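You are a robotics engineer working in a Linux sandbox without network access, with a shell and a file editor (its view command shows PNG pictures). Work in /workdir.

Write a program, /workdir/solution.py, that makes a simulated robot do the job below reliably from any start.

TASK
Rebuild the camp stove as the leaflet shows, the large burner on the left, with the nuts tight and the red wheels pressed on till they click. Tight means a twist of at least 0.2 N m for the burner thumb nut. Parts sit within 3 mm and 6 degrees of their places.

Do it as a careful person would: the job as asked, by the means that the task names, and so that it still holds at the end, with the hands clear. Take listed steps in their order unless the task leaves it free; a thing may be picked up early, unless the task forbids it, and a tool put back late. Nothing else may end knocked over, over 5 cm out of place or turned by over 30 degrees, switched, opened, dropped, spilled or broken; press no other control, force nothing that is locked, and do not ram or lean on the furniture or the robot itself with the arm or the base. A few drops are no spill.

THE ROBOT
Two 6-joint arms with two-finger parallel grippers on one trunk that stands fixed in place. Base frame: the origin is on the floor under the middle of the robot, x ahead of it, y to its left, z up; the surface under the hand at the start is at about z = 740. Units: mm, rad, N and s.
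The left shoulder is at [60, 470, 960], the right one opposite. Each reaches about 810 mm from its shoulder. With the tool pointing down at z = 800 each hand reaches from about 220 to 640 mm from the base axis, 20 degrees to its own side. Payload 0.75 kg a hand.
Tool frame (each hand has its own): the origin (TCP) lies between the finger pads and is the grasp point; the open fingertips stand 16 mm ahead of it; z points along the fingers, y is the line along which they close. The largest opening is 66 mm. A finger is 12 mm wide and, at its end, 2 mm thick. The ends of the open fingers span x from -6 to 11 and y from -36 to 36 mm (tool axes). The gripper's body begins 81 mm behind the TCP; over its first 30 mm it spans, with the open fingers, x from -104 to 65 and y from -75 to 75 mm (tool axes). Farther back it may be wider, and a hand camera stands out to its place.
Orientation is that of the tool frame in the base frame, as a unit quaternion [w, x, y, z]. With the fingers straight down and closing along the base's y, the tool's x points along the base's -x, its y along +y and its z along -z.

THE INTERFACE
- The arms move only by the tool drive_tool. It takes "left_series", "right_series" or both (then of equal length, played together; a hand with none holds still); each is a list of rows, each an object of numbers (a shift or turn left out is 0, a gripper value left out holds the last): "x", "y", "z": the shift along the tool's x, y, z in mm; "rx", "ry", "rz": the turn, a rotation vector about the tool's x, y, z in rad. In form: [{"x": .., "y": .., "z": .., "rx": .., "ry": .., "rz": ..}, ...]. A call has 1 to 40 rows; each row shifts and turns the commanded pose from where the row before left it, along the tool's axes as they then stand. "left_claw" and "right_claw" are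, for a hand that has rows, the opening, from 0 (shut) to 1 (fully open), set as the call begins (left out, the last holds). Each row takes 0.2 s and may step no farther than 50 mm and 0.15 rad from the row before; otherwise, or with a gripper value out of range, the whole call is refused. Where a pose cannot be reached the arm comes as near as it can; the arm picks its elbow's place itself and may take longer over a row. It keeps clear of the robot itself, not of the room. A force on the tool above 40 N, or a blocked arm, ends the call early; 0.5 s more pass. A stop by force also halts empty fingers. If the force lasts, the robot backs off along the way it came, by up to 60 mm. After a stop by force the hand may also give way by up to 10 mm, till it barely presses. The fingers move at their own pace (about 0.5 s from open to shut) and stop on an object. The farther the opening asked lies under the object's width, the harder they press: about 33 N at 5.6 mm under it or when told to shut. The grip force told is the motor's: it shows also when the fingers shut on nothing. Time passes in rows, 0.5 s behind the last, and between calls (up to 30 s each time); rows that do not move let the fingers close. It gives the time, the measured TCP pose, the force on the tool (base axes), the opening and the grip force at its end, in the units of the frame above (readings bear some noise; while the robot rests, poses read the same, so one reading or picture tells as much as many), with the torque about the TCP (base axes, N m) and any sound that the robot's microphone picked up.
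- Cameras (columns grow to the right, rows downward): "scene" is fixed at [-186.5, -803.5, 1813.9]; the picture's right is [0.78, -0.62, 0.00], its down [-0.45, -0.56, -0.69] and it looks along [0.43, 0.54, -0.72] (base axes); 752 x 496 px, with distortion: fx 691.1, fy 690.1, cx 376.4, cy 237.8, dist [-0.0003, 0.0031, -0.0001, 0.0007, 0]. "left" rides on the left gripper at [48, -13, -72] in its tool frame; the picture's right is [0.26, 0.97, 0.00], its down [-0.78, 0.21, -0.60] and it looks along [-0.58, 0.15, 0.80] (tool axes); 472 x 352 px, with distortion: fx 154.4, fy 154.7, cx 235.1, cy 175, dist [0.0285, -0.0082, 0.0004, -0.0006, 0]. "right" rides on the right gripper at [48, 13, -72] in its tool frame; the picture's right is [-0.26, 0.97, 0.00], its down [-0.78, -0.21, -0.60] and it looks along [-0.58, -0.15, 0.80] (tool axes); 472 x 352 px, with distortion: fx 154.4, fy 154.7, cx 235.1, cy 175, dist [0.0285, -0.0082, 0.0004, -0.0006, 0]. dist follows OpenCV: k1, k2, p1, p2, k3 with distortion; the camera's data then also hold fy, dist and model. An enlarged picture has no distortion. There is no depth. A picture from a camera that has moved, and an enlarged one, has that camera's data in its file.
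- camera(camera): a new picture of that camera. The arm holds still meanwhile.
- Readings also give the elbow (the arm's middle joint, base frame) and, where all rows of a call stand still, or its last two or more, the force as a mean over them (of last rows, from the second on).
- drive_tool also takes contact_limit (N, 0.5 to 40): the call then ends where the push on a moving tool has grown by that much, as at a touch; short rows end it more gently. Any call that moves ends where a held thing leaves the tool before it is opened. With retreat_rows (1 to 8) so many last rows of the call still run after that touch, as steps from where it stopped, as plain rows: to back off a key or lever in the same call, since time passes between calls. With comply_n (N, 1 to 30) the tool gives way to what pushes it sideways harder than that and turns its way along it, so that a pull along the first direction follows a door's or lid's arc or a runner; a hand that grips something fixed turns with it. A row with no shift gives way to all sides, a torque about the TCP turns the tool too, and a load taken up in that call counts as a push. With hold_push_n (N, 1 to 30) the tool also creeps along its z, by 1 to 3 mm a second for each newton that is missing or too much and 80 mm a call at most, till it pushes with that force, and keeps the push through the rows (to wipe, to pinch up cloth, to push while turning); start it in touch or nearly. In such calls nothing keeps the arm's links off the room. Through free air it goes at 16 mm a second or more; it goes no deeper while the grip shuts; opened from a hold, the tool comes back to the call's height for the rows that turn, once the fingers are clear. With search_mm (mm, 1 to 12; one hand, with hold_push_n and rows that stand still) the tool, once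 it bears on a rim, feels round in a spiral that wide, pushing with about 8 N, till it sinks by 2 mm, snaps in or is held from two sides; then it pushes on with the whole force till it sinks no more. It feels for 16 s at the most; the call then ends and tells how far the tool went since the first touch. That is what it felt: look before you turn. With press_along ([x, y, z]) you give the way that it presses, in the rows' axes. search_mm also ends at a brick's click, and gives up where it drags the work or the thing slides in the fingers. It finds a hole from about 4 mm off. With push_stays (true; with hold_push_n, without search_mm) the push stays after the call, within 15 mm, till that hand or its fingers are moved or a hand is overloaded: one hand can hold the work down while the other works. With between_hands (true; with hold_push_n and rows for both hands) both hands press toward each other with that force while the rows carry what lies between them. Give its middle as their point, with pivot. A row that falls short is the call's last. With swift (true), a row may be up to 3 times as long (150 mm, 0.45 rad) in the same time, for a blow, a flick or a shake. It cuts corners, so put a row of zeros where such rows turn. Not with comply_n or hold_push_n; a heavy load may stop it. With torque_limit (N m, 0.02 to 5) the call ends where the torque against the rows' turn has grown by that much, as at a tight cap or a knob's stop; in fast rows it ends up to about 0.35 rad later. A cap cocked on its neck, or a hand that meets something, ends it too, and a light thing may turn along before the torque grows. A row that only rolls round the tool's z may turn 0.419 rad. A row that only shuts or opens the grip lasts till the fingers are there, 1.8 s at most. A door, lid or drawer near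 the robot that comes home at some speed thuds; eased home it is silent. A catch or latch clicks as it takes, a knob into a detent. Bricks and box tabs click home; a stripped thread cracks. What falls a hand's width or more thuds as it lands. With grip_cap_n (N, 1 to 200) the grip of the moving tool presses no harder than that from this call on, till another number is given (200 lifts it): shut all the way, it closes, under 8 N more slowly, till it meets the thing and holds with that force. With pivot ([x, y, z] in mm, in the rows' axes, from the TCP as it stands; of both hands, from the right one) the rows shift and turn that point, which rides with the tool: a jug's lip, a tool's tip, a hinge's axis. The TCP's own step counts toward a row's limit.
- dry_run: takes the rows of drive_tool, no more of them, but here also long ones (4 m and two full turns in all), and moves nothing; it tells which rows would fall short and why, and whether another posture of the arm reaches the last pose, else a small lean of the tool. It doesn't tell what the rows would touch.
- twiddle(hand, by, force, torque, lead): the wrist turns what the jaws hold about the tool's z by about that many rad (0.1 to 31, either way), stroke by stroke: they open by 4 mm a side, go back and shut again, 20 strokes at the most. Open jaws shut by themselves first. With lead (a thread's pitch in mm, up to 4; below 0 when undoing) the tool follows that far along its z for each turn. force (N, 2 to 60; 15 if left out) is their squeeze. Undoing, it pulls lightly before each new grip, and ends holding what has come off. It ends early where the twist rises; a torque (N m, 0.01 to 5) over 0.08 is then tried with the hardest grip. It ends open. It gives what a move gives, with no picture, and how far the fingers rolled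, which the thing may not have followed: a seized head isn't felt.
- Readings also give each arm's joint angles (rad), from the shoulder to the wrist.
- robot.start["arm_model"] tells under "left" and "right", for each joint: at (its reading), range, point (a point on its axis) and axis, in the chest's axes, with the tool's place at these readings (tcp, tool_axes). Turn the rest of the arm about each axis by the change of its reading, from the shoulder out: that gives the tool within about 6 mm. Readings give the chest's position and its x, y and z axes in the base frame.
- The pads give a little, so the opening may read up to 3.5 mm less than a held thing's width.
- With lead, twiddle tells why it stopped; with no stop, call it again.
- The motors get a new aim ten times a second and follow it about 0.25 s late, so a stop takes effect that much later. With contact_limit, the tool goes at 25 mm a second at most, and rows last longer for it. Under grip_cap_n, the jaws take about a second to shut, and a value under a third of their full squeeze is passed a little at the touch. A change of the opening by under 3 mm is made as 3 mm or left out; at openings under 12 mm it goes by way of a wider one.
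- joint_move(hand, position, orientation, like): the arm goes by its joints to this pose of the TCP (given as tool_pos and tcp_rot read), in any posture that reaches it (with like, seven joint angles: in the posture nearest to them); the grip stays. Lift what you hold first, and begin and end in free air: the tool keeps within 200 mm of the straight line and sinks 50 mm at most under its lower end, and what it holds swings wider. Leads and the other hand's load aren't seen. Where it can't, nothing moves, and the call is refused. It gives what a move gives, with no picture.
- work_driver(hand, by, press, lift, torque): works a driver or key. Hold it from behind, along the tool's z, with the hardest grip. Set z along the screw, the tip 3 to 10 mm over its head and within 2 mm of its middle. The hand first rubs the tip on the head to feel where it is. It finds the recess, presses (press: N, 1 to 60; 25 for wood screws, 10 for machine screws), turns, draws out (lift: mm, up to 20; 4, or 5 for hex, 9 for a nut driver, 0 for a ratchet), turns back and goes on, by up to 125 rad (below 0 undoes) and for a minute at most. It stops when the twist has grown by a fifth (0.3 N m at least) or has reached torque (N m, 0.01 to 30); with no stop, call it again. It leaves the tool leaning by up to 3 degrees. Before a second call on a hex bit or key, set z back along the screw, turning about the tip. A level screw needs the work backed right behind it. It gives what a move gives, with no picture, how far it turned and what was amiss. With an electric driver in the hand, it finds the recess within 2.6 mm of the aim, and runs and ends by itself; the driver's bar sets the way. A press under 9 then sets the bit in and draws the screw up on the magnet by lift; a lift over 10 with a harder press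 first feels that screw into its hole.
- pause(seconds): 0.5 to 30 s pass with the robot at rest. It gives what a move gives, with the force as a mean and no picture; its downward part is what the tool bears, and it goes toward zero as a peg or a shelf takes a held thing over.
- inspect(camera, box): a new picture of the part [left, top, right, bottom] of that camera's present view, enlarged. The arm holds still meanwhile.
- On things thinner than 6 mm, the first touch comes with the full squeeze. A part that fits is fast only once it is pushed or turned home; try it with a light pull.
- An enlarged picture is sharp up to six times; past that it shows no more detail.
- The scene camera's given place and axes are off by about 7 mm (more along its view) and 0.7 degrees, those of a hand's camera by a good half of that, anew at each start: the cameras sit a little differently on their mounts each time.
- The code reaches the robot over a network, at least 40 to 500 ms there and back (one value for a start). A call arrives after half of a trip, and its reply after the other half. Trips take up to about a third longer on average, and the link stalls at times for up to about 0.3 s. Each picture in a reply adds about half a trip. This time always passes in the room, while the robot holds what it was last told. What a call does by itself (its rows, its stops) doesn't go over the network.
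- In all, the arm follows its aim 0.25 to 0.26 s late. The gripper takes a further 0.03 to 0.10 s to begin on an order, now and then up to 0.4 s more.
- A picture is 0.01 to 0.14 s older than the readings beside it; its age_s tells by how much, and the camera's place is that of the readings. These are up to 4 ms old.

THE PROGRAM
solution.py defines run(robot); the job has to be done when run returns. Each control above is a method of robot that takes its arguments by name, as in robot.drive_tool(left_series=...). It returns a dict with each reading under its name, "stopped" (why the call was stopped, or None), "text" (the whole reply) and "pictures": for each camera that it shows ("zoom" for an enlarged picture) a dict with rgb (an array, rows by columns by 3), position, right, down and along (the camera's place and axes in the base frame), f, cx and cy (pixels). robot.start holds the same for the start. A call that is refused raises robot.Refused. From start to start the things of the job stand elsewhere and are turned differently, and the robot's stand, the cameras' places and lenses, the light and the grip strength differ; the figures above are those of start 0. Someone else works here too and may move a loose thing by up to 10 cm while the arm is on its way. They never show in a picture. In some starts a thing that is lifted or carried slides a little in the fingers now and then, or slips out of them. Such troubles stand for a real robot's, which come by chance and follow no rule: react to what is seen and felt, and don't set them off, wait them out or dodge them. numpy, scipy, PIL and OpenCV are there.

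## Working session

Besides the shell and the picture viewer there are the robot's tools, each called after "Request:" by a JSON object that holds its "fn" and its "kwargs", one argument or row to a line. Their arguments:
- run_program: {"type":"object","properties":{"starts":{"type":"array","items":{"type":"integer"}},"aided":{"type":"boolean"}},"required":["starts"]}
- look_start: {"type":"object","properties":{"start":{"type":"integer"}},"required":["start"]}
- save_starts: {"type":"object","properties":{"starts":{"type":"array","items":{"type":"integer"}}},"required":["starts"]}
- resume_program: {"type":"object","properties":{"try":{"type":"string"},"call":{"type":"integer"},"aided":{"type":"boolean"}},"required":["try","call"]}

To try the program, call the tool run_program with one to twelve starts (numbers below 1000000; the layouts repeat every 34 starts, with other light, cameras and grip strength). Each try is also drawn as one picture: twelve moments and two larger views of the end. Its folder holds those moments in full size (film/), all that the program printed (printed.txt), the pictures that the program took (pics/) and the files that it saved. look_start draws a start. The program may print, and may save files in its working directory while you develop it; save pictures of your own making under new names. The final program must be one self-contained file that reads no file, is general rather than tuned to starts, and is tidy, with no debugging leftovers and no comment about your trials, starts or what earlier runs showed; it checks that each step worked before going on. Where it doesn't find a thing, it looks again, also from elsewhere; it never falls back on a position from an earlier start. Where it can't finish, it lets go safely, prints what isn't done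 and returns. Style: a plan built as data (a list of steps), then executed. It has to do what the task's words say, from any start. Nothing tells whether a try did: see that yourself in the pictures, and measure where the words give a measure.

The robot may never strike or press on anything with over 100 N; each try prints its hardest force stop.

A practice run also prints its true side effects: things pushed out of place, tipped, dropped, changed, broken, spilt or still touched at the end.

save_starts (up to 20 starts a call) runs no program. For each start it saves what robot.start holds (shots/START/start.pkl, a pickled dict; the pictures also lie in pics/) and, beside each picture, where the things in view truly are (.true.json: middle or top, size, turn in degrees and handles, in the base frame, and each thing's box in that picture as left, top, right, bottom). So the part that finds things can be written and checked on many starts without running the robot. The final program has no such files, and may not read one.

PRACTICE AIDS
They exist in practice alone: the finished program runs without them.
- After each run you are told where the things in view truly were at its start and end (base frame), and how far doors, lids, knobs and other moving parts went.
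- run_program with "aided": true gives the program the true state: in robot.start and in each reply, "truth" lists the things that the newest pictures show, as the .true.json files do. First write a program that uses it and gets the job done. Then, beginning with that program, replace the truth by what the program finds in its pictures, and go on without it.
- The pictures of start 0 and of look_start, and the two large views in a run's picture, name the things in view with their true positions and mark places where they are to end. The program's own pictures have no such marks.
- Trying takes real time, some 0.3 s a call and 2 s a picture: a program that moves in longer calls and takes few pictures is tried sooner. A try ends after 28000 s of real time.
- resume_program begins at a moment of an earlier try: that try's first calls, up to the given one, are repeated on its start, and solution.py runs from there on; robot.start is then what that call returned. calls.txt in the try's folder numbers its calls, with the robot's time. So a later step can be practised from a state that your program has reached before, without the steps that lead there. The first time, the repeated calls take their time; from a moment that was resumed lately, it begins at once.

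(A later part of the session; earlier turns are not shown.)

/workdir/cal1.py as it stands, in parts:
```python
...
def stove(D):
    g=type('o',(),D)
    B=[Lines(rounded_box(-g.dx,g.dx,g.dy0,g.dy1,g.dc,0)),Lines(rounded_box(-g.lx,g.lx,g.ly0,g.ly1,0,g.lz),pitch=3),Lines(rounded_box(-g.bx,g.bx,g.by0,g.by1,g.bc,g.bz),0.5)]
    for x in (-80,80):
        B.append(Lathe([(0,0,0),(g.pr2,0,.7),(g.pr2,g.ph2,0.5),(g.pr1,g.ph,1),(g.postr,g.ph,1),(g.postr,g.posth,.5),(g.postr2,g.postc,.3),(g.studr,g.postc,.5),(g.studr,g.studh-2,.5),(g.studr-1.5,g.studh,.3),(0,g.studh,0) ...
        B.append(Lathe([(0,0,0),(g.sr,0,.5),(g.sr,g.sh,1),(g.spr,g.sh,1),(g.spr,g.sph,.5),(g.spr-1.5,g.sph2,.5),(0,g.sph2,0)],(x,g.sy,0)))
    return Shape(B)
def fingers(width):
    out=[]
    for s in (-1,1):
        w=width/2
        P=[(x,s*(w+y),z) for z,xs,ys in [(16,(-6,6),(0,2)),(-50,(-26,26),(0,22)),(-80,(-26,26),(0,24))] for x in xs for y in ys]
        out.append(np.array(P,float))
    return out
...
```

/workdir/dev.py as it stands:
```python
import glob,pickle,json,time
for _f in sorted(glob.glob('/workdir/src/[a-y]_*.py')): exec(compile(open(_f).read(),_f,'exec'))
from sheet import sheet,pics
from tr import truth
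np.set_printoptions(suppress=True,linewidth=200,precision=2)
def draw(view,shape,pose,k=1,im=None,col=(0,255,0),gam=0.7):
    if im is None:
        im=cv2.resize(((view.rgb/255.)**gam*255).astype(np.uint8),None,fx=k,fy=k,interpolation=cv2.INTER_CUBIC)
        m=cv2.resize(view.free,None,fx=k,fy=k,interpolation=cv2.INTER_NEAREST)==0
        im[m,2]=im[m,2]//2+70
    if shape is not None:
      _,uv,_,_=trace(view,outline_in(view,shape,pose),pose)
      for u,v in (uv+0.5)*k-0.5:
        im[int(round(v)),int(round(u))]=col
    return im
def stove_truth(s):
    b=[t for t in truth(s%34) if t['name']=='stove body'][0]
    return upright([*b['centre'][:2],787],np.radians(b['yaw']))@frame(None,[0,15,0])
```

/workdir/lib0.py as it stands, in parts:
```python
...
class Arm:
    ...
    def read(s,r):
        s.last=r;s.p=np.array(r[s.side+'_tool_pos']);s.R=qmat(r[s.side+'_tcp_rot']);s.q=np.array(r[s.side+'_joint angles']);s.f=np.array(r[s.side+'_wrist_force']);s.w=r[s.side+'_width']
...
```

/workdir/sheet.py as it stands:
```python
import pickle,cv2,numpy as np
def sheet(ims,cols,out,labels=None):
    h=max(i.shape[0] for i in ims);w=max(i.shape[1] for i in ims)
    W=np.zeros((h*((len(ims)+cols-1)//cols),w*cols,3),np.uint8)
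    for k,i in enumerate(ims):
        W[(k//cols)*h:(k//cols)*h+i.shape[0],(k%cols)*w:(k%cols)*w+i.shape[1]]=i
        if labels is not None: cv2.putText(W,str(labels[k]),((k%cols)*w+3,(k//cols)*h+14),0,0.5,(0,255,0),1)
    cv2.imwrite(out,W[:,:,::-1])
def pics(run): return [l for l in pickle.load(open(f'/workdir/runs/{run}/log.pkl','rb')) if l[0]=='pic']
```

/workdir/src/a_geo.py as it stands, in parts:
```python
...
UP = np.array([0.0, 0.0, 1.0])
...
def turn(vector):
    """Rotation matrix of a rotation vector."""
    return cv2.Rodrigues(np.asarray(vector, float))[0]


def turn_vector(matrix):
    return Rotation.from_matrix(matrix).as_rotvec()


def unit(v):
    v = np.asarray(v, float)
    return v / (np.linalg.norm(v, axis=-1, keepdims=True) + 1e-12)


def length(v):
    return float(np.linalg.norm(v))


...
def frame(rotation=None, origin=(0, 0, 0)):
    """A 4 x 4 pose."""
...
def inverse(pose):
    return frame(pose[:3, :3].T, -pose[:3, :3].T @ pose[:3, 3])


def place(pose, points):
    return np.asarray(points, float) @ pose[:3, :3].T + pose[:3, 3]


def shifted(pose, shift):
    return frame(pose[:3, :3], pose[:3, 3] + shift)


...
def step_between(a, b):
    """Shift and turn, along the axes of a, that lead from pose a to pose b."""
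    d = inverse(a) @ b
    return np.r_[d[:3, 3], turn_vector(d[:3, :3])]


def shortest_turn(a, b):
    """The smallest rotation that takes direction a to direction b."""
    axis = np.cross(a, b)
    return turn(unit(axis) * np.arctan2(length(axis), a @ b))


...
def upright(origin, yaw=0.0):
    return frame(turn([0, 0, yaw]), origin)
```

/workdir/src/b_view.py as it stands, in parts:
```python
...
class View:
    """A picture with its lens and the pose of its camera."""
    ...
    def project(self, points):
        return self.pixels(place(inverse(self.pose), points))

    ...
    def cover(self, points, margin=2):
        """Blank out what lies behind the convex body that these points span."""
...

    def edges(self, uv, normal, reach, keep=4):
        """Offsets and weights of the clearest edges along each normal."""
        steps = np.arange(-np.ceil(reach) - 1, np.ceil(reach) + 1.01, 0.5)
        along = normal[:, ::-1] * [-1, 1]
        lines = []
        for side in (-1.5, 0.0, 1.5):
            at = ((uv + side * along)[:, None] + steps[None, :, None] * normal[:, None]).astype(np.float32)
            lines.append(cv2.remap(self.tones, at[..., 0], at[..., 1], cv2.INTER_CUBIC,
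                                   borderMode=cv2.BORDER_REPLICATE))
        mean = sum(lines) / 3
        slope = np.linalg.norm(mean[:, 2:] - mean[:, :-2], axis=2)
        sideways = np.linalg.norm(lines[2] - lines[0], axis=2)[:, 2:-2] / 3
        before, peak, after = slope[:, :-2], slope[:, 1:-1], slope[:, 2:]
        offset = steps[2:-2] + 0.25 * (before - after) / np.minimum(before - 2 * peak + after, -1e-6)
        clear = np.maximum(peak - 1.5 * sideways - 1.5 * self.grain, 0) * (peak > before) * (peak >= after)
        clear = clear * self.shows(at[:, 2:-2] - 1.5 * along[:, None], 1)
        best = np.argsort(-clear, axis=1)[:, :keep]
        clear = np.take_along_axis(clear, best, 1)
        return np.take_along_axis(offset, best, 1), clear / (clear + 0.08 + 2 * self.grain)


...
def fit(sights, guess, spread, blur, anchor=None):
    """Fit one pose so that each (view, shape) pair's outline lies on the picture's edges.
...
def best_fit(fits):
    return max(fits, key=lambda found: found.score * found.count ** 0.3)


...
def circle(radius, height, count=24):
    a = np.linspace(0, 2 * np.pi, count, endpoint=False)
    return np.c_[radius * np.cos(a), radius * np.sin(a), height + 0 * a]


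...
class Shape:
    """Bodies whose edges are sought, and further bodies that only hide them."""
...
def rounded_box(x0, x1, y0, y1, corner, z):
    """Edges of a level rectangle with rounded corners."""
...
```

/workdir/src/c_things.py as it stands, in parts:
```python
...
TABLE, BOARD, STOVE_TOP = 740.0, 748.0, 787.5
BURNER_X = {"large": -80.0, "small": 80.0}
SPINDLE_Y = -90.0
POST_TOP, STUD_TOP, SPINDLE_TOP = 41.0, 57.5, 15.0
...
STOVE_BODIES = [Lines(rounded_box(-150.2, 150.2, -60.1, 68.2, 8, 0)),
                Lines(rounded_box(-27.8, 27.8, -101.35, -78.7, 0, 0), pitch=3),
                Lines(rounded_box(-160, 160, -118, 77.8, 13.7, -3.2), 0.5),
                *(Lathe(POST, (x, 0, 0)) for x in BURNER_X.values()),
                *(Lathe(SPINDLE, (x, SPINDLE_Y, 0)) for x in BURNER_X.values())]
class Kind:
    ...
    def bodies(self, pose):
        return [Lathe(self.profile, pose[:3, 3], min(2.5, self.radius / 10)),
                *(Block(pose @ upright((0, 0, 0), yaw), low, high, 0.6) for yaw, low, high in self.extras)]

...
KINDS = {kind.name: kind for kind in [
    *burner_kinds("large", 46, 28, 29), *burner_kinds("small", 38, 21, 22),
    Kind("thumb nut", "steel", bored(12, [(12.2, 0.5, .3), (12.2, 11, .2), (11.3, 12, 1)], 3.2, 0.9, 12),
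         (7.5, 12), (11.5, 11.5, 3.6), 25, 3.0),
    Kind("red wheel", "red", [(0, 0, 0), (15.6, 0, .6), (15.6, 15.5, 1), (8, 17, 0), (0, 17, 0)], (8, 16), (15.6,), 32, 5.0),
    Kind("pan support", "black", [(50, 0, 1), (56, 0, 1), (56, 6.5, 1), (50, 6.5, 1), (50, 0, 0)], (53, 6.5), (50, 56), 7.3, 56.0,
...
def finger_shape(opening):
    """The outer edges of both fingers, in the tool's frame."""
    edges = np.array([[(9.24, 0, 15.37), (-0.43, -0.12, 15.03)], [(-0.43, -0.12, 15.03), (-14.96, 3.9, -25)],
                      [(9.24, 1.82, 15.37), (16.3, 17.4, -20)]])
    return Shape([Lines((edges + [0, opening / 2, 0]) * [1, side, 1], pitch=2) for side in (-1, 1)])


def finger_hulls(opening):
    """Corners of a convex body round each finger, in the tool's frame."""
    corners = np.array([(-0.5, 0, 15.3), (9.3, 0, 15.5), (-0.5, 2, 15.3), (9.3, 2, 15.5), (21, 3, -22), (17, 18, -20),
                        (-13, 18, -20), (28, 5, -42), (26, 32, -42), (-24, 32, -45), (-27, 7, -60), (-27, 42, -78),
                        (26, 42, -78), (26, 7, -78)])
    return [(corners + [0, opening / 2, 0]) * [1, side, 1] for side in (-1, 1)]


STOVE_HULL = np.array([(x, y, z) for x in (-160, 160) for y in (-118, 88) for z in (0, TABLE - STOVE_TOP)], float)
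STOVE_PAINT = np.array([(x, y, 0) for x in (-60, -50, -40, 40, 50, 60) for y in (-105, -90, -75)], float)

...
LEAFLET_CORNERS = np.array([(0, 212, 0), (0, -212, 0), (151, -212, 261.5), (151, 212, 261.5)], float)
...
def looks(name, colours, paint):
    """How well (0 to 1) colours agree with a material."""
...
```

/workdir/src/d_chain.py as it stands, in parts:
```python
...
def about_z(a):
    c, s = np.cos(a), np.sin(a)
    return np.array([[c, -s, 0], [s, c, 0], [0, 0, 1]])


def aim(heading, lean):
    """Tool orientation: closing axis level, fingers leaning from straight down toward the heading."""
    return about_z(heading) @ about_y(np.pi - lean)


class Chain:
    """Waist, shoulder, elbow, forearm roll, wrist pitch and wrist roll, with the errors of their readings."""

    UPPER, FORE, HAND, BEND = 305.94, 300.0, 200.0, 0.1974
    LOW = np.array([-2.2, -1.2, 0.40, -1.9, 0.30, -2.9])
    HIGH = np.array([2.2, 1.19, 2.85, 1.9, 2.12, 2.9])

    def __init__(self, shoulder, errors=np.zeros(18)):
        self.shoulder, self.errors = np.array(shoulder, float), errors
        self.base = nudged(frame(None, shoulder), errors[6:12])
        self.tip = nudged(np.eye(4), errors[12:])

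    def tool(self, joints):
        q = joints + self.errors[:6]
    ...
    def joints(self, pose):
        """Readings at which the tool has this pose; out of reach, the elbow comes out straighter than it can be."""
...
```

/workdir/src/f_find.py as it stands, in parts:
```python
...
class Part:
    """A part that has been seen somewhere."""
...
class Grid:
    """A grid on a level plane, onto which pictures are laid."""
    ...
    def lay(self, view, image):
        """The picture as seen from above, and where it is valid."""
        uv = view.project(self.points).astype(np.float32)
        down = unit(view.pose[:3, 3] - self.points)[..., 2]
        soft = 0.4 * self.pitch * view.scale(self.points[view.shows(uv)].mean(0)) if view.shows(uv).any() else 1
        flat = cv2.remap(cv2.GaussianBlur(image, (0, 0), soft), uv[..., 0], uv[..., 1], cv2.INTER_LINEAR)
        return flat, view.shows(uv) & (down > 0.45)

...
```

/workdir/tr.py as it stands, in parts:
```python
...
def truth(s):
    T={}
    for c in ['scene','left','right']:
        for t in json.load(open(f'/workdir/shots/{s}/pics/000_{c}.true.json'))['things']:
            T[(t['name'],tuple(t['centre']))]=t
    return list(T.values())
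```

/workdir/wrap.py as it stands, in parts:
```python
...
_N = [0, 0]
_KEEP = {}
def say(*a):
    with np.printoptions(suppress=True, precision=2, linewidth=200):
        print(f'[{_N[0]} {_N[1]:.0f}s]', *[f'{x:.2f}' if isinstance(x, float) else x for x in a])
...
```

```bash
cd /workdir; python3 - <<'E'
import re
def sub(f,a,b):
    s=open(f).read();assert s.count(a)==1,(f,a,s.count(a));open(f,'w').write(s.replace(a,b))
sub('src/d_chain.py',"HIGH = np.array([2.2, 1.19, 2.85, 1.9, 2.12, 2.9])","HIGH = np.array([2.2, 1.21, 2.85, 1.9, 2.12, 2.9])")
sub('src/c_things.py','''STOVE_HULL = np.array([(x, y, z) for x in (-160, 160) for y in (-118, 88) for z in (0, TABLE - STOVE_TOP)], float)
''','''STOVE_RIM = np.array(rounded_box(-160, 160, -118, 77.8, 13.7, 0))[:, 0]
STOVE_HULL = np.vstack([STOVE_RIM, STOVE_RIM + (TABLE - STOVE_TOP) * UP])
GAS_INLET = np.array([(x, y, -12) for x in (100, 135) for y in (70, 88)], float)
''')
E
cat > src/e_arm.py <<'E'


# ---------------------------------------------------------------- moving and looking

class Trouble(Exception):
    """A step did not work out."""


def straight(start, end, pace, swing=0.12):
    """Poses along the straight way from start to end, at most pace (mm) and swing (rad) apart."""
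    shift, spin = end[:3, 3] - start[:3, 3], turn_vector(end[:3, :3] @ start[:3, :3].T)
    count = int(np.ceil(max(length(shift) / pace, length(spin) / swing, 1)))
    return [frame(turn(spin * k / count) @ start[:3, :3], start[:3, 3] + shift * k / count)
            for k in range(1, count + 1)]


class Arm:
    """One arm with its hand and camera. Poses are true poses, as far as the calibration goes."""

    CAMERAS = {"left": frame(turn([-0.5439, -0.41837, 1.26417]), [48.3, -12.9, -72.1]),
               "right": frame(turn([-0.44808, -0.58243, 1.75928]), [48.3, 12.9, -72.1])}
    ERROR_SPREAD = np.array([.03, .03, .03, .06, .06, .06, 20, 20, 6, .012, .012, .02, .7, .7, .7, .004, .004, .004])
    STIFFNESS = np.array([43, 265, 227, 10, 37, 10.4])
    FULL_OPENING = 66.0

    def __init__(self, robot, side):
        self.robot, self.side = robot, side
        self.shoulder = np.add(robot.start["chest position"], robot.start["arm_model"][side]["point"][1])
        self.told = self.chain = Chain(self.shoulder)
        self.mount = self.CAMERAS[side]
        self.lens = View(robot.start["pictures"][side])
        self.sightings, self.paint, self.load = [], None, None
        self.take(robot.start)
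        self.learnt = np.zeros((2, 6))
        self.command = self.q + self.play(self.q).mean(0)
        self.travel = np.zeros(6)

    def take(self, reply):
        w, x, y, z = reply[f"{self.side}_tcp_rot"]
        self.q = self.told.joints(frame(Rotation.from_quat([x, y, z, w]).as_matrix(), reply[f"{self.side}_tool_pos"]))
        self.opening = reply[f"{self.side}_width"]
        self.force, self.torque = (np.array(reply[f"{self.side}_{name}"]) for name in ("wrist_force", "torque"))

    @property
    def pose(self):
        return self.chain.tool(self.q)

    def heading_to(self, point):
        return float(np.arctan2(*(point - self.shoulder)[1::-1]))

    def drawn_in(self, pose, room=0.0):
        """The pose, moved toward the shoulder as far as is needed to bring it within reach."""
        way = unit((self.shoulder - pose[:3, 3]) * [1, 1, 0])
        for distance in range(0, 400, 10):
            if self.chain.room(shifted(pose, distance * way)) > room:
                return shifted(pose, distance * way)
        return None

    def play(self, q):
        """How far each joint's command has to lead its reading, when the joint turns up and when it turns down."""
        lever = (np.sin(q[1] + Chain.BEND) + np.sin(q[1] + q[2])) / 2
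        return self.learnt + 1e-3 * np.array([[3, -2, 6, 3, 5, 4], [-3, -8 - 45 * lever, -12, -3, -5, -4]])

    def rows_to(self, command):
        """Rows that lead from the last command to this one, along a straight line in the joints."""
        for count in range(1, 200):
            poses = [self.told.tool(q) for q in np.linspace(self.command, command, count + 1)]
            steps = [step_between(a, b) for a, b in zip(poses, poses[1:])]
            if all(length(step[:3]) < 48 and length(step[3:]) < 0.145 for step in steps):
                break
        self.command = command
        return [dict(zip(("x", "y", "z", "rx", "ry", "rz"), step.tolist())) for step in steps]

    def send(self, commands, opening=None, rest=2, **options):
        """Drive through these joint commands, then rest for some rows. Gives the reply's text."""
        rows = [row for command in commands for row in self.rows_to(command)] + [{"x": 0.0}] * rest
        if opening is not None:
            options[f"{self.side}_claw"] = float(np.clip(opening / self.FULL_OPENING, 0, 1))
        text = ""
        for first in range(0, len(rows), 40):
            reply = self.robot.drive_tool(**{f"{self.side}_series": rows[first:first + 40]}, **options)
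            self.take(reply)
            text += reply["text"]
            if reply["stopped"]:
                self.command = self.q.copy()
                raise Trouble(f"the {self.side} arm stopped: {reply['stopped']}")
        _KEEP.setdefault('moves', []).append((self.side, _N[0], self.command.copy(), self.q.copy(), self.travel.copy(), self.learnt.copy()))  #dev
        return text

    def commands(self, poses):
        """Joint commands that take the tool through these poses, with the joints' play taken up first."""
        out, before, lead = [], self.q, self.command - self.q
        for pose in poses:
            q = self.chain.joints(pose)
            change, play = q - before, self.play(q)
            if q[2] < 0.3 or q[1] > 1.225 or np.abs(change).max() > 1.5:
                raise Trouble(f"out of the {self.side} arm's reach")
            moving = np.abs(change) > 4e-4
            lead = np.where(moving, np.where(change > 0, play[0], play[1]), lead)
            self.travel = np.where(moving, np.where(self.travel * change > 0, self.travel, 0) + change, self.travel)
            if not out:
                out.append(before + lead)
            out.append(q + lead)
            before = q
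        return [np.minimum(command, [3, 1.22, 3.1, 3, 2.19, 3.04]) for command in out]

    def follow(self, poses, free=True, **options):
        """Move through the poses; in free air, learn from where the joints come to rest."""
        self.travel = np.zeros(6)
        text = self.send(self.commands(poses), **options)
        if free:
            miss = self.command - self.q - self.play(self.q)
            went = np.array([self.travel > 0.004, self.travel < -0.004])
            self.learnt += np.clip((miss * went).sum(0), -0.02, 0.02) * np.where(went, 0.7, 0.3)
        return text

    def go(self, *poses, pace=40.0, **options):
        """Move straight to each pose in turn."""
        way = [self.pose]
        for pose in poses:
            way += straight(way[-1], pose, pace)
        return self.follow(way[1:], **options)

    def rise(self, height, **options):
        goal = self.drawn_in(shifted(self.pose, height * UP), -0.05)
        self.go(self.pose if goal is None else goal, pace=20, **options)

    def miss(self, goal, point):
        """How far a point on the tool is from where it would be with the tool at the goal."""
        return place(self.pose, point) - place(goal, point)

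    def settle(self, goal, point, sideways=0.6, height=2.0, pace=15.0):
        """Go to a pose in free air, and correct until a point on the tool is where it should be."""
        for _ in range(4):
            self.go(goal, pace=pace)
            miss = self.miss(goal, point)
            say('   settle', miss)  #dev
            if length(miss[:2]) < sideways and abs(miss[2]) < height:
                break

    def grip(self, opening, **options):
        return self.send([], opening=opening, rest=3, **options)

    def look(self, points=None, box=None):
        """A picture from the hand's camera; an enlarged one of the box or round the points, if given."""
        box = box if points is None else self.box_round(points)
        if box is None:
            picture = self.robot.camera(camera=self.side)["pictures"][self.side]
        else:
            picture = self.robot.inspect(camera=self.side, box=box)["pictures"]["zoom"]
        view = View(picture)
        view.q, view.opening = self.told.joints(view.told @ inverse(self.CAMERAS[self.side])), self.opening
        view.arm, view.call = self, _N[0]  #dev
        return self.mask(view)

    def mask(self, view):
        """Set the view's pose by the present calibration and blank out the fingers."""
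        view.tool = self.chain.tool(view.q)
        view.pose, view.paint = view.tool @ self.mount, self.paint
        view.free[:] = 1
        for hull in finger_hulls(view.opening):
            view.cover(place(view.tool, hull), 1.5 * view.f[0] / 154)
        return view

    def box_round(self, points):
        lens = self.lens
        lens.pose = self.pose @ self.mount
        uv = np.clip(lens.project(points), 0, [lens.width - 1, lens.height - 1])
        size = max(np.ptp(uv[:, 0]), np.ptp(uv[:, 1]) * lens.width / lens.height, 78) / lens.width
        if size > 0.7:
            return None
        half = size * np.array([lens.width, lens.height]) / 2
        middle = np.clip((uv.min(0) + uv.max(0)) / 2, half, [lens.width - 1, lens.height - 1] - half)
        return np.rint(np.r_[middle - half, middle + half]).astype(int).tolist()

    def find_fingers(self, views):
        """Find how the camera sits on the hand from views of the fingers at different openings."""
        sights = []
        for view in views:
            bare = copy.copy(view)
            bare.pose, bare.free = self.CAMERAS[self.side], np.ones_like(view.free)
            sights.append((bare, finger_shape(view.opening)))
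        found = best_fit([fit(sights, frame(None, [x, y, 0]), [4, 4, 4, .005, .005, .005], 3, np.eye(4))
                          for x in (-6, 0, 6) for y in (-4, 0, 4)])
        say('fingers', self.side, found.score, found.pose[:3, 3])  #dev
        if found.score > 0.5:
            self.mount = inverse(found.pose) @ self.CAMERAS[self.side]
        return found.score > 0.5

    def add_sighting(self, view, found, stove):
        """Note where the camera truly was, going by a fit of the stove."""
        local = inverse(view.pose) @ found.pose
        rotation, lever = local[:3, :3], np.cross(np.eye(3), local[:3, 3])
        carry = np.block([[rotation, lever @ rotation], [np.zeros((3, 3)), rotation]])
        cov = 6 * carry @ found.cov @ carry.T + np.diag([.5, .5, .5, .002, .002, .002]) ** 2
        self.sightings.append((view.q, stove @ inverse(local), np.linalg.cholesky(np.linalg.inv(cov)).T))

    def calibrate(self):
        """Fit the errors of the readings to the sightings. Gives each sighting's misfit."""
        def misfits(errors):
            chain = Chain(self.shoulder, errors * self.ERROR_SPREAD)
            return np.array([weight @ step_between(seen, chain.tool(q) @ self.mount)
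                             for q, seen, weight in self.sightings])

        def softened(errors):
            miss = misfits(errors)
            return np.r_[(miss / (1 + (miss ** 2).sum(1, keepdims=True) / 25) ** 0.25).ravel(), errors]

        errors = least_squares(softened, self.chain.errors / self.ERROR_SPREAD, method="lm", xtol=1e-4).x
        self.chain = Chain(self.shoulder, errors * self.ERROR_SPREAD)
        return np.linalg.norm(misfits(errors), axis=1)
E
cat > src/g_bench.py <<'E'


# ---------------------------------------------------------------- the workbench and how to grasp things on it

@functools.lru_cache(None)
def hand_points(side, opening):
    """Points on the skin of the fingers, the hand and its camera, in the tool's frame."""
    sections = np.array([(15.3, -0.5, 9.3, 0, 2), (-20, -13, 20, 3, 18), (-44, -23, 27, 5, 31), (-80, -27, 26, 7, 42)])
    points = []
    for z in (15.3, 10, 3, -5, -14, -24, -34, -44, -56, -68, -80):
        x0, x1, y0, y1 = (np.interp(-z, -sections[:, 0], sections[:, k]) for k in range(1, 5))
        points += [(x, sign * (opening / 2 + y), z) for sign in (-1, 1)
                   for x in np.linspace(x0, x1, 3 if z > 0 else 5) for y in np.linspace(y0, y1, 2 if z > -10 else 3)]
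    boxes = [((-34, 34), (-75, 75), (-81, -111)), ((-104, -34), (-30, 30), (-81, -130)),
             ((-40, 40), (-40, 40), (-150, -230))]
    for xs, ys, zs in boxes:
        points += [(x, y, z) for x in np.linspace(*xs, 5) for y in np.linspace(*ys, 9 if ys[1] > 50 else 4) for z in zs]
    camera = [(x, y, z) for x in (-8, 0, 8) for y in (-8, 8) for z in (0, -16)]
    return np.vstack([points, place(Arm.CAMERAS[side], camera)])


class Grasp:
    """A way to hold a part: the heading of the hand and its lean, in the part's own axes."""

    def __init__(self, kind, heading, lean):
        self.kind, self.heading, self.lean, self.cost = kind, heading, lean, 0.0
        self.opening = min(kind.grip + 14, Arm.FULL_OPENING)
        along = 4.4 + 2.2 * min(lean / 0.5, 1)
        self.pinch = np.array([along, 0, 15.3])
        self.point = about_z(heading) @ [-38.0 if kind.extras else 0.0, 0, kind.grip_height]
        self.point[2] += (9.3 - along) * np.sin(lean)

    def tool(self, pose):
        """The tool's pose when it holds a part that has this pose."""
        rotation = aim(self.heading, self.lean)
        return pose @ frame(rotation, self.point - rotation @ self.pinch)


def unspun(pose):
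    """The pose of a round part, with no turn about its own axis."""
    return frame(shortest_turn(UP, pose[:3, 2]), pose[:3, 3])


class Bench:
    """What is known of the table: stove, leaflet, loose parts, fitted parts and where the boards lie."""

    LEANS = (0.0, 0.15, 0.3, 0.42, 0.5, 0.56, 0.62, 0.7, 0.8, 0.9)
    MARGINS = (1.0, 4.0, 8.0, 14.0)

    def __init__(self):
        self.stove = self.leaflet = None
        self.loose, self.fitted, self.table_points = [], [], []
        self.grid = Grid((100, -760), (1000, 760), TABLE + 4, 2.0)
        self.wood, self.seen = (np.zeros(self.grid.points.shape[:2], np.float32) for _ in range(2))

    def stove_shape(self):
        return Shape(STOVE_BODIES, [body for part in self.fitted for body in part.kind.bodies(part.pose)])

    def mounted(self):
        return [Part(part.kind, self.stove @ part.pose) for part in self.fitted]

    def screen(self, view, parts=()):
        """A copy of the view in which the stove, the leaflet and the given parts are blanked out."""
        view = view.without(self.mounted() + list(parts))
        view.cover(place(self.stove, STOVE_HULL))
        if self.leaflet is not None:
            view.cover(place(self.leaflet, LEAFLET_CORNERS))
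        return view

    def note_ground(self, view):
        """Note where the view shows a wooden board and where the bare table."""
        view = self.screen(view, self.loose)
        colours, valid = self.grid.lay(view, view.rgb.astype(np.float32))
        weight = valid * (300 / np.linalg.norm(self.grid.points - view.pose[:3, 3], axis=2)) ** 4
        self.wood += weight * looks("wood", colours, view.paint)
        self.seen += weight

    def ground(self):
        wood = cv2.blur(self.wood, (3, 3)) > 0.5 * cv2.blur(self.seen, (3, 3))
        return np.where(wood, BOARD, TABLE).astype(np.float32)

    def painted(self, solids):
        """A map of how high these convex solids stand."""
        tops = np.zeros_like(self.wood)
        for solid in sorted(solids, key=lambda solid: solid[:, 2].max()):
            corners = np.rint(16 * (solid[:, 1::-1] - self.grid.low[::-1]) / self.grid.pitch).astype(np.int32)
            cv2.fillConvexPoly(tops, cv2.convexHull(corners), float(solid[:, 2].max()), shift=4)
        return tops

    def heights(self, skip=None):
        """A map of how high things stand, apart from the ground and from the part to skip."""
        solids = []
        if self.stove is not None:
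            solids += [place(self.stove, STOVE_RIM), place(self.stove, GAS_INLET)]
            solids += [place(self.stove, circle(radius, top) + [x, y, 0]) for x in BURNER_X.values()
                       for radius, top, y in ((49, 5.4, 0), (9, POST_TOP, 0), (3, STUD_TOP, 0), (9, 4, SPINDLE_Y),
                                              (3, SPINDLE_TOP, SPINDLE_Y))]
        if self.leaflet is not None:
            solids += [place(self.leaflet, [(x, y, 1.732 * (front + 3)) for x in (front, 300) for y in (-212, 212)])
                       for front in range(0, 150, 3)]
        for part in self.mounted() + [part for part in self.loose if part is not skip]:
            solids += [place(part.pose, solid) for solid in part.kind.solids]
        return self.painted(solids)

    def widened(self, tops, margin):
        size = 2 * int(margin / self.grid.pitch) + 1
        return cv2.dilate(tops, cv2.getStructuringElement(cv2.MORPH_ELLIPSE, (size, size)))

    def route(self, arm, goal):
        """Poses that take the hand, and what it holds, over everything on the table to the goal."""
        points = hand_points(arm.side, Arm.FULL_OPENING)
        if arm.load:
            points = np.vstack([points, place(arm.load.pose, arm.load.kind.hull()), arm.load.middle])
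        tops = np.maximum(self.widened(self.heights(), 20), BOARD + 66) + 12
        start, end = arm.q, arm.chain.joints(goal)
        count = int(np.ceil(max(length((end - start) * [14, 12, 9, 7, 7, 7]), 1)))
        way = [arm.chain.tool(q) for q in np.linspace(start, end, count + 1)]
        for _ in range(2):
            skins = [place(pose, points) for pose in way]
            lifts = np.array([max((tops[self.grid.cells(skin)] - skin[:, 2]).max(), 0) for skin in skins])
            apart = np.abs(np.arange(count + 1)[:, None] - np.arange(count + 1))
            lifts = np.maximum((lifts - 25 * np.maximum(apart - 1, 0)).max(1), 0)
            way = [arm.drawn_in(shifted(pose, lift * UP), -0.03) for pose, lift in zip(way, lifts)]
            if any(pose is None for pose in way):
                raise Trouble(f"no way for the {arm.side} arm")
        return straight(arm.pose, way[0], 25) + way[1:] + straight(way[-1], goal, 20)

    def judge(self, skip=None):
        """A function that gives the cost of the hand standing at a pose: infinite where it would hit something."""
        tops = self.heights(skip)
        maps, ground = [self.widened(tops, margin) for margin in self.MARGINS], self.widened(self.ground(), 3)

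        def cost(tool, points):
            tips = points[:, 2] > 15
            slack = np.where(points[:, 2] < -60, 1.0, 0.5)
            points = place(tool, points)
            cells = self.grid.cells(points)
            hits = [(points[:, 2] < top[cells] + slack * margin).any() for top, margin in zip(maps, self.MARGINS)]
            sunk = max((ground[cells] - points[:, 2])[tips].max() - 1.5, 0)
            return np.inf if hits[0] else np.dot(hits[1:], [6, 1.5, 0.4]) + 0.3 * sunk ** 2

        return cost

    @staticmethod
    def strain(arm, tool, rise):
        """The cost of a pose for the arm's joints: infinite where it cannot stand there and rise from there."""
        q = np.array([arm.chain.joints(shifted(tool, height * UP)) for height in (-2, rise)])
        room = np.minimum(q - Chain.LOW, Chain.HIGH - q).min(0)
        if room.min() < 0:
            return np.inf
        return 4 * (np.maximum(1 - room / [.2, .15, .35, .6, .3, .5], 0) ** 2).sum() + 0.15 * q[0, 5] ** 2

    def best_grasp(self, arm, kind, pose, lean, cost, rise=65.0):
        """The best grasp with one lean on a part at this pose, if there is any."""
        best = None
        for heading in np.arange(0, 2 * np.pi, np.pi / 2 if kind.extras else np.pi / 30):
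            grasp = Grasp(kind, heading, lean)
            tool = grasp.tool(pose)
            grasp.cost = self.strain(arm, tool, rise) + 20 * tool[2, 1] ** 2 + lean ** 2
            if grasp.cost < (best.cost if best else np.inf):
                grasp.cost += cost(tool, hand_points(arm.side, grasp.opening))
            if grasp.cost < (best.cost if best else np.inf):
                best = grasp
        return best

    def grasps(self, arms, kind, pose, cost):
        """The best grasp for each arm and lean that has one."""
        found = {(arm, lean): self.best_grasp(arm, kind, pose, lean, cost) for arm in arms for lean in self.LEANS
                 if length((pose[:3, 3] - arm.shoulder)[:2]) < 680 + 215 * np.sin(lean)}
        return {key: grasp for key, grasp in found.items() if grasp}

    def resting_places(self, part):
        """Poses on level, free spots of the table or the stove where a part can be set down for a while."""
        radius, tops = part.kind.radius + 7, self.heights(part)
        surface = np.maximum(self.ground(), tops)
        level = self.widened(surface, radius) + self.widened(-surface, radius) < 1
        known = self.painted([np.vstack([*self.table_points, place(self.stove, STOVE_RIM)])]) > 0
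        free = level & known & ((tops == 0) & (self.seen > 0) | (np.abs(tops - STOVE_TOP) < 1))
        return [upright([*self.grid.points[row, column, :2], surface[row, column]])
                for row, column in 5 * np.argwhere(free[::5, ::5])]

    def transfer(self, arms, parts, seat):
        """How to bring one of the parts to the seat, or a stage nearer to it: (part, arm, grasp, goal, lean)."""
        options = []
        for part in parts:
            cost = self.judge(part)
            picks, puts = (self.grasps(arms, part.kind, pose, cost) for pose in (part.pose, seat))
            direct = [(picks[key].cost + puts[key].cost, part, key[0], picks[key], seat) for key in picks if key in puts]
            options += direct
            if picks and puts and min([option[0] for option in options], default=np.inf) > 12:
                options += self.relays(part, picks, puts, cost)
        if not options:
            raise Trouble(f"no hand can bring the {parts[0].kind.name} to its place")
        say('   transfer cost', min(option[0] for option in options))  #dev
        return min(options, key=lambda option: option[0])[1:]

    def relays(self, part, picks, puts, cost):
        """Ways to set a part down where it can be taken anew, by the same hand or the other."""
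        picks, puts = (dict(sorted(found.items(), key=lambda item: item[1].cost)[:4]) for found in (picks, puts))
        shoulders = [next(iter(found))[0].shoulder for found in (picks, puts)]
        strained = lambda pose: sum((length((pose[:3, 3] - shoulder)[:2]) - 500) ** 2 for shoulder in shoulders)
        options, tried = [], []
        for spot in sorted(self.resting_places(part), key=strained):
            if len(tried) < 25 and all(length(spot[:3, 3] - other) > 25 for other in tried):
                tried.append(spot[:3, 3])
                for yaw in np.arange(6) * np.pi / 12 if part.kind.extras else [0.0]:
                    rest, legs = upright(spot[:3, 3], yaw), []
                    for found in (picks, puts):
                        there = {key: self.best_grasp(key[0], part.kind, rest, key[1], cost) for key in found}
                        legs.append([(found[key].cost + grasp.cost, key) for key, grasp in there.items() if grasp])
                    if all(legs):
                        (first, key), (second, _) = (min(leg, key=lambda entry: entry[0]) for leg in legs)
                        options.append((first + second + 5, part, key[0], picks[key], rest))
        return options
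E
python3 - <<'E'
def sub(f,a,b):
    s=open(f).read();assert s.count(a)==1,(f,a,s.count(a));open(f,'w').write(s.replace(a,b))
sub('/workdir/src/b_view.py','''    def edges(self, uv, normal, reach, keep=4):''','''    def without(self, parts):
        """A copy of the view in which these parts are blanked out."""
        view = copy.copy(self)
        view.free = self.free.copy()
        for part in parts:
            view.cover(place(part.pose, part.kind.hull(1)))
        return view

    def edges(self, uv, normal, reach, keep=4):''')
sub('/workdir/dev.py',"for _f in sorted","_KEEP={};_N=[0,0]\ndef say(*a): pass\nfor _f in sorted")
E
cat > tplan.py <<'E'
from dev import *
import sys
NM={'large burner dish':'large dish','small burner dish':'small dish','large burner plate':'large plate','small burner plate':'small plate','burner thumb nut':'thumb nut','gas control wheel':'red wheel'}
LF=[(713,76),(682,-106),(702,78),(675,-34),(703,-158),(720,56),(760,-33),(734,-62),(740,16),(713,-105),(765,-20),(761,11),(723,-178),(693,-85),(831,-35),(688,-82),(741,-78),(713,-22),(681,77),(758,-91),(780,60),(765,-22),(781,-30),(719,55),(783,-15),(803,93),(732,-159),(770,-116),(718,-81),(734,35),(761,-184),(772,-55),(735,-75),(699,-20)]
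class R: pass
def setup(n):
    r=R();r.start=pickle.load(open(f'shots/{n}/start.pkl','rb'));A=[Arm(r,s) for s in('left','right')];b=Bench();b.stove=stove_truth(n);b.leaflet=upright([LF[n][0]-10,LF[n][1],740]);b.stove[2,3]=787.5;b.seen[:]=1
    for t in truth(n):
        k=KINDS.get(NM.get(t['name'],t['name']))
        if k: b.loose.append(Part(k,upright(np.array(t['centre'])-[0,0,k.height/2],np.radians(t['yaw']) if k.extras else 0)))
    b.table_points=[p.middle for p in b.loose]
    return r,A,b
if __name__=='__main__':
  for n in map(int,sys.argv[1:]) if sys.argv[1:] else range(34):
    r,A,b=setup(n)
    out=[];t0=time.time();C=[0]
    import dev;dev.say=lambda *a:C.__setitem__(0,a[-1])
    for nm,z in [('dish',5.4),('ribbed ring',17.4),('plain ring',25.4),('ribbed ring',33.4),('plate',41.4),('thumb nut',49.4),('pan support',0),('red wheel',4)]:
        for size,x in BURNER_X.items():
            k=KINDS.get(nm) or KINDS[size+' '+nm];loc=upright([x,-90 if 'wheel' in nm else 0,z],np.pi/4 if k.extras else 0);T=b.stove@loc
            P=[p for p in b.loose if p.kind is k]
            if not P: out.append('-')
            else:
              s=''
              try:
                for _ in range(3):
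                    p,a,g,goal=b.transfer(A,P,T);s+=f'{a.side[0]}{g.lean*100:.0f}'+(f'({size[0]} {nm} {C[0]:.0f})' if C[0]>8 else '')
                    if goal is T: break
                    p.pose=goal;s+=f'>{goal[:3,3].round()}>'
                b.loose.remove(p)
              except Trouble:
                c=b.judge(P[0]);s+=f'[{size[0]} {nm} NONE picks {len(b.grasps(A,k,P[0].pose,c))} puts {len(b.grasps(A,k,T,c))}]';b.loose.remove(P[0])
              out.append(s)
            b.fitted.append(Part(k,loc))
    print(n,round(time.time()-t0),' '.join(out))
E
(python3 tplan.py $(seq 0 16) > /tmp/p1 &  python3 tplan.py $(seq 17 33) > /tmp/p2; wait); cat /tmp/p1 /tmp/p2
```

```text
0 3 l0 r62 l0 r30 l0 r50 l0 r30 l15 r30 l0 r30 l0 r15 l0 -
1 8 l30>[380.  40. 740.]>r15 r0 r70 r0 r80(l plain ring 9) r15 l0>[290.  50. 740.]>r15 r0 r30 r0 r15 l56 r0 l42 l62 -
2 4 l15 r30 l0 r15 l0 r15 l0 r15 l0 r15 r70 - l0 r15 l0 r30
3 4 l15 r0 l15 r0 l15 r0 l15 r0 l15 r0 r56 - l0 r15 l0 r30
4 6 l50 r0 l50 r0 l50 r0 l50 r0 r30 r0 r30 l0>[290.  30. 740.]>r0 r15 l0>[290.  60. 740.]>r15 l30 -
5 3 l30 r15 l30 r15 l30 r30 l42 r15 l42 r30 l42 r30 l30 r30 l0 -
6 3 l50 r90(s dish 9) l15 r90 l15 l62 l15 r90 l15 r90 l15 r90 l15 r70 l42(l red wheel 9) -
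7 4 l15 r0 l15 r0 l15 r0 l15 r0 l15 r62 l15 r0 l0 r15 l15 -
8 3 l15 r30 l15 r30 l15 r30 l15 r30 l15 r42 l15 - l0 r15 l0 r15
9 4 l15 r42 l15 r0 l15 r0 l15 r0 l15 r0 l15 r0 l0 r15 l0 -
10 3 l90 r30 l90 r30 l90 r50 l90 r30 l90 r42 r80 l30 l70 r30 l62 -
11 4 l15 [s dish NONE picks 0 puts 13] l15 r30 l15 r30 l15 r30 l15 r42 l30 r30 l15 r30 l30 -
12 4 l30 r30 l30 r0 l30 r30 l30 r0 r70 r0 r30 l90 l15 r15 l0 -
13 6 l50 r0 l50 r0 l50 r0 l50 r0 r15 r15 r30 l0>[290.  30. 740.]>r0 r15 l0>[340. 100. 740.]>r15 l30 -
14 12 l80(l dish 18)>[380. 150. 740.]>r80 r30 l15(l ribbed ring 8)>[380. 120. 740.]>r80 r30 l0(l plain ring 10)>[380. 120. 740.]>r80 r30 l0(l ribbed ring 10)>[380. 120. 740.]>r80 r30 l0(l plate 11)>[380. 130. 740.]>r80 r30 r80 l42 r62 l30 l70 -
15 10 r0 r0 r62 r0 l0>[310.  40. 740.]>r0 r15 l0>[310.  40. 740.]>r0 r0 l15>[310.  40. 740.]>r0 r0 r0 l62 r0 l50 l62 -
16 4 l42 r30 l50 r0 l50 r0 l50 r15 r50 r0 l50 r15 l30 r15 l15 -
17 3 l30 r0 l30 r0 l30 r0 l30 r0 l30 r0 l30 r0 l15 r15 l0 -
18 4 l0 r15 l0 r15 l0 r50(s plain ring 12) l0 r15 l0 r15 l0 r15 l0 r15 l30 -
19 3 l62 r0 l42 r0 l50 r0 l50 r15 r50 r15 l50 r15 l30 r15 l15 -
20 3 l30 r30 l30 r15 l30 r15 l30 r15 l30 r30 l30 r15 l15 r15 l0 -
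21 3 l42 [s dish NONE picks 0 puts 10] l50 r0 l50 r0 l50 r15 r50 r15 l50 r15 l30 r15 l15 -
22 4 l30 r70 l0 r70 l0 l56 l0 r70 l0 r80 l0 r70 l0 r56 l30 -
23 4 l15 r15 l15 r0 l56 r0 l15 r0 l15 r42 r56 - l0 r15 l0 r30
24 5 l62 r42 l62 r30 l62 r30 l70 r30 l62 r30 r70 l0>[400.  60. 740.]>r30 r50 l62>[400.  80. 740.]>r30 l30 -
25 3 l70 r70 l70 r70 l70 r70 l70 r70 l70 l50 l70 r70 l56 r56 l50 -
26 4 l56 r42 l0 r42 l0 r42 l0 r42 l0 r42 l0 r42 r15 l30 l30 -
27 4 l62 r0 l62 r0 r30 r0 l62 r0 r42 r0 r42 r50 r30 l0>[350.  30. 740.]>r15 r42 -
28 4 [l dish NONE picks 0 puts 17] r42 l15 r0 l15 r30 l15 r0 l15 r0 l15 r15 l30 r15 l15 -
29 3 l15 r70 l15 r70 l15 r70 l15 r70 l15 r70 r30 l70 r15 l56 l50(l red wheel 11) -
30 6 l80 r30 l70 r30 r42 r42 l80 r30 l70 r30 r0 l0>[360.  60. 740.]>r30 r0 l15>[480.   0. 740.]>r15 r90(l red wheel 10) -
31 4 l70 r30 l70 r15 l80 r50 l80 r15 l80 r15 r70 l42 r62 l30 l42 -
32 4 l15 r70 l15 r0 l15 r0 l15 r0 l15 r15 l15 r0 l0 r15 l30 -
33 4 l62 r0 l62 r0 l62 r30 l62 r0 l62 r0 r42 l15 r30 l15 l30 -
```

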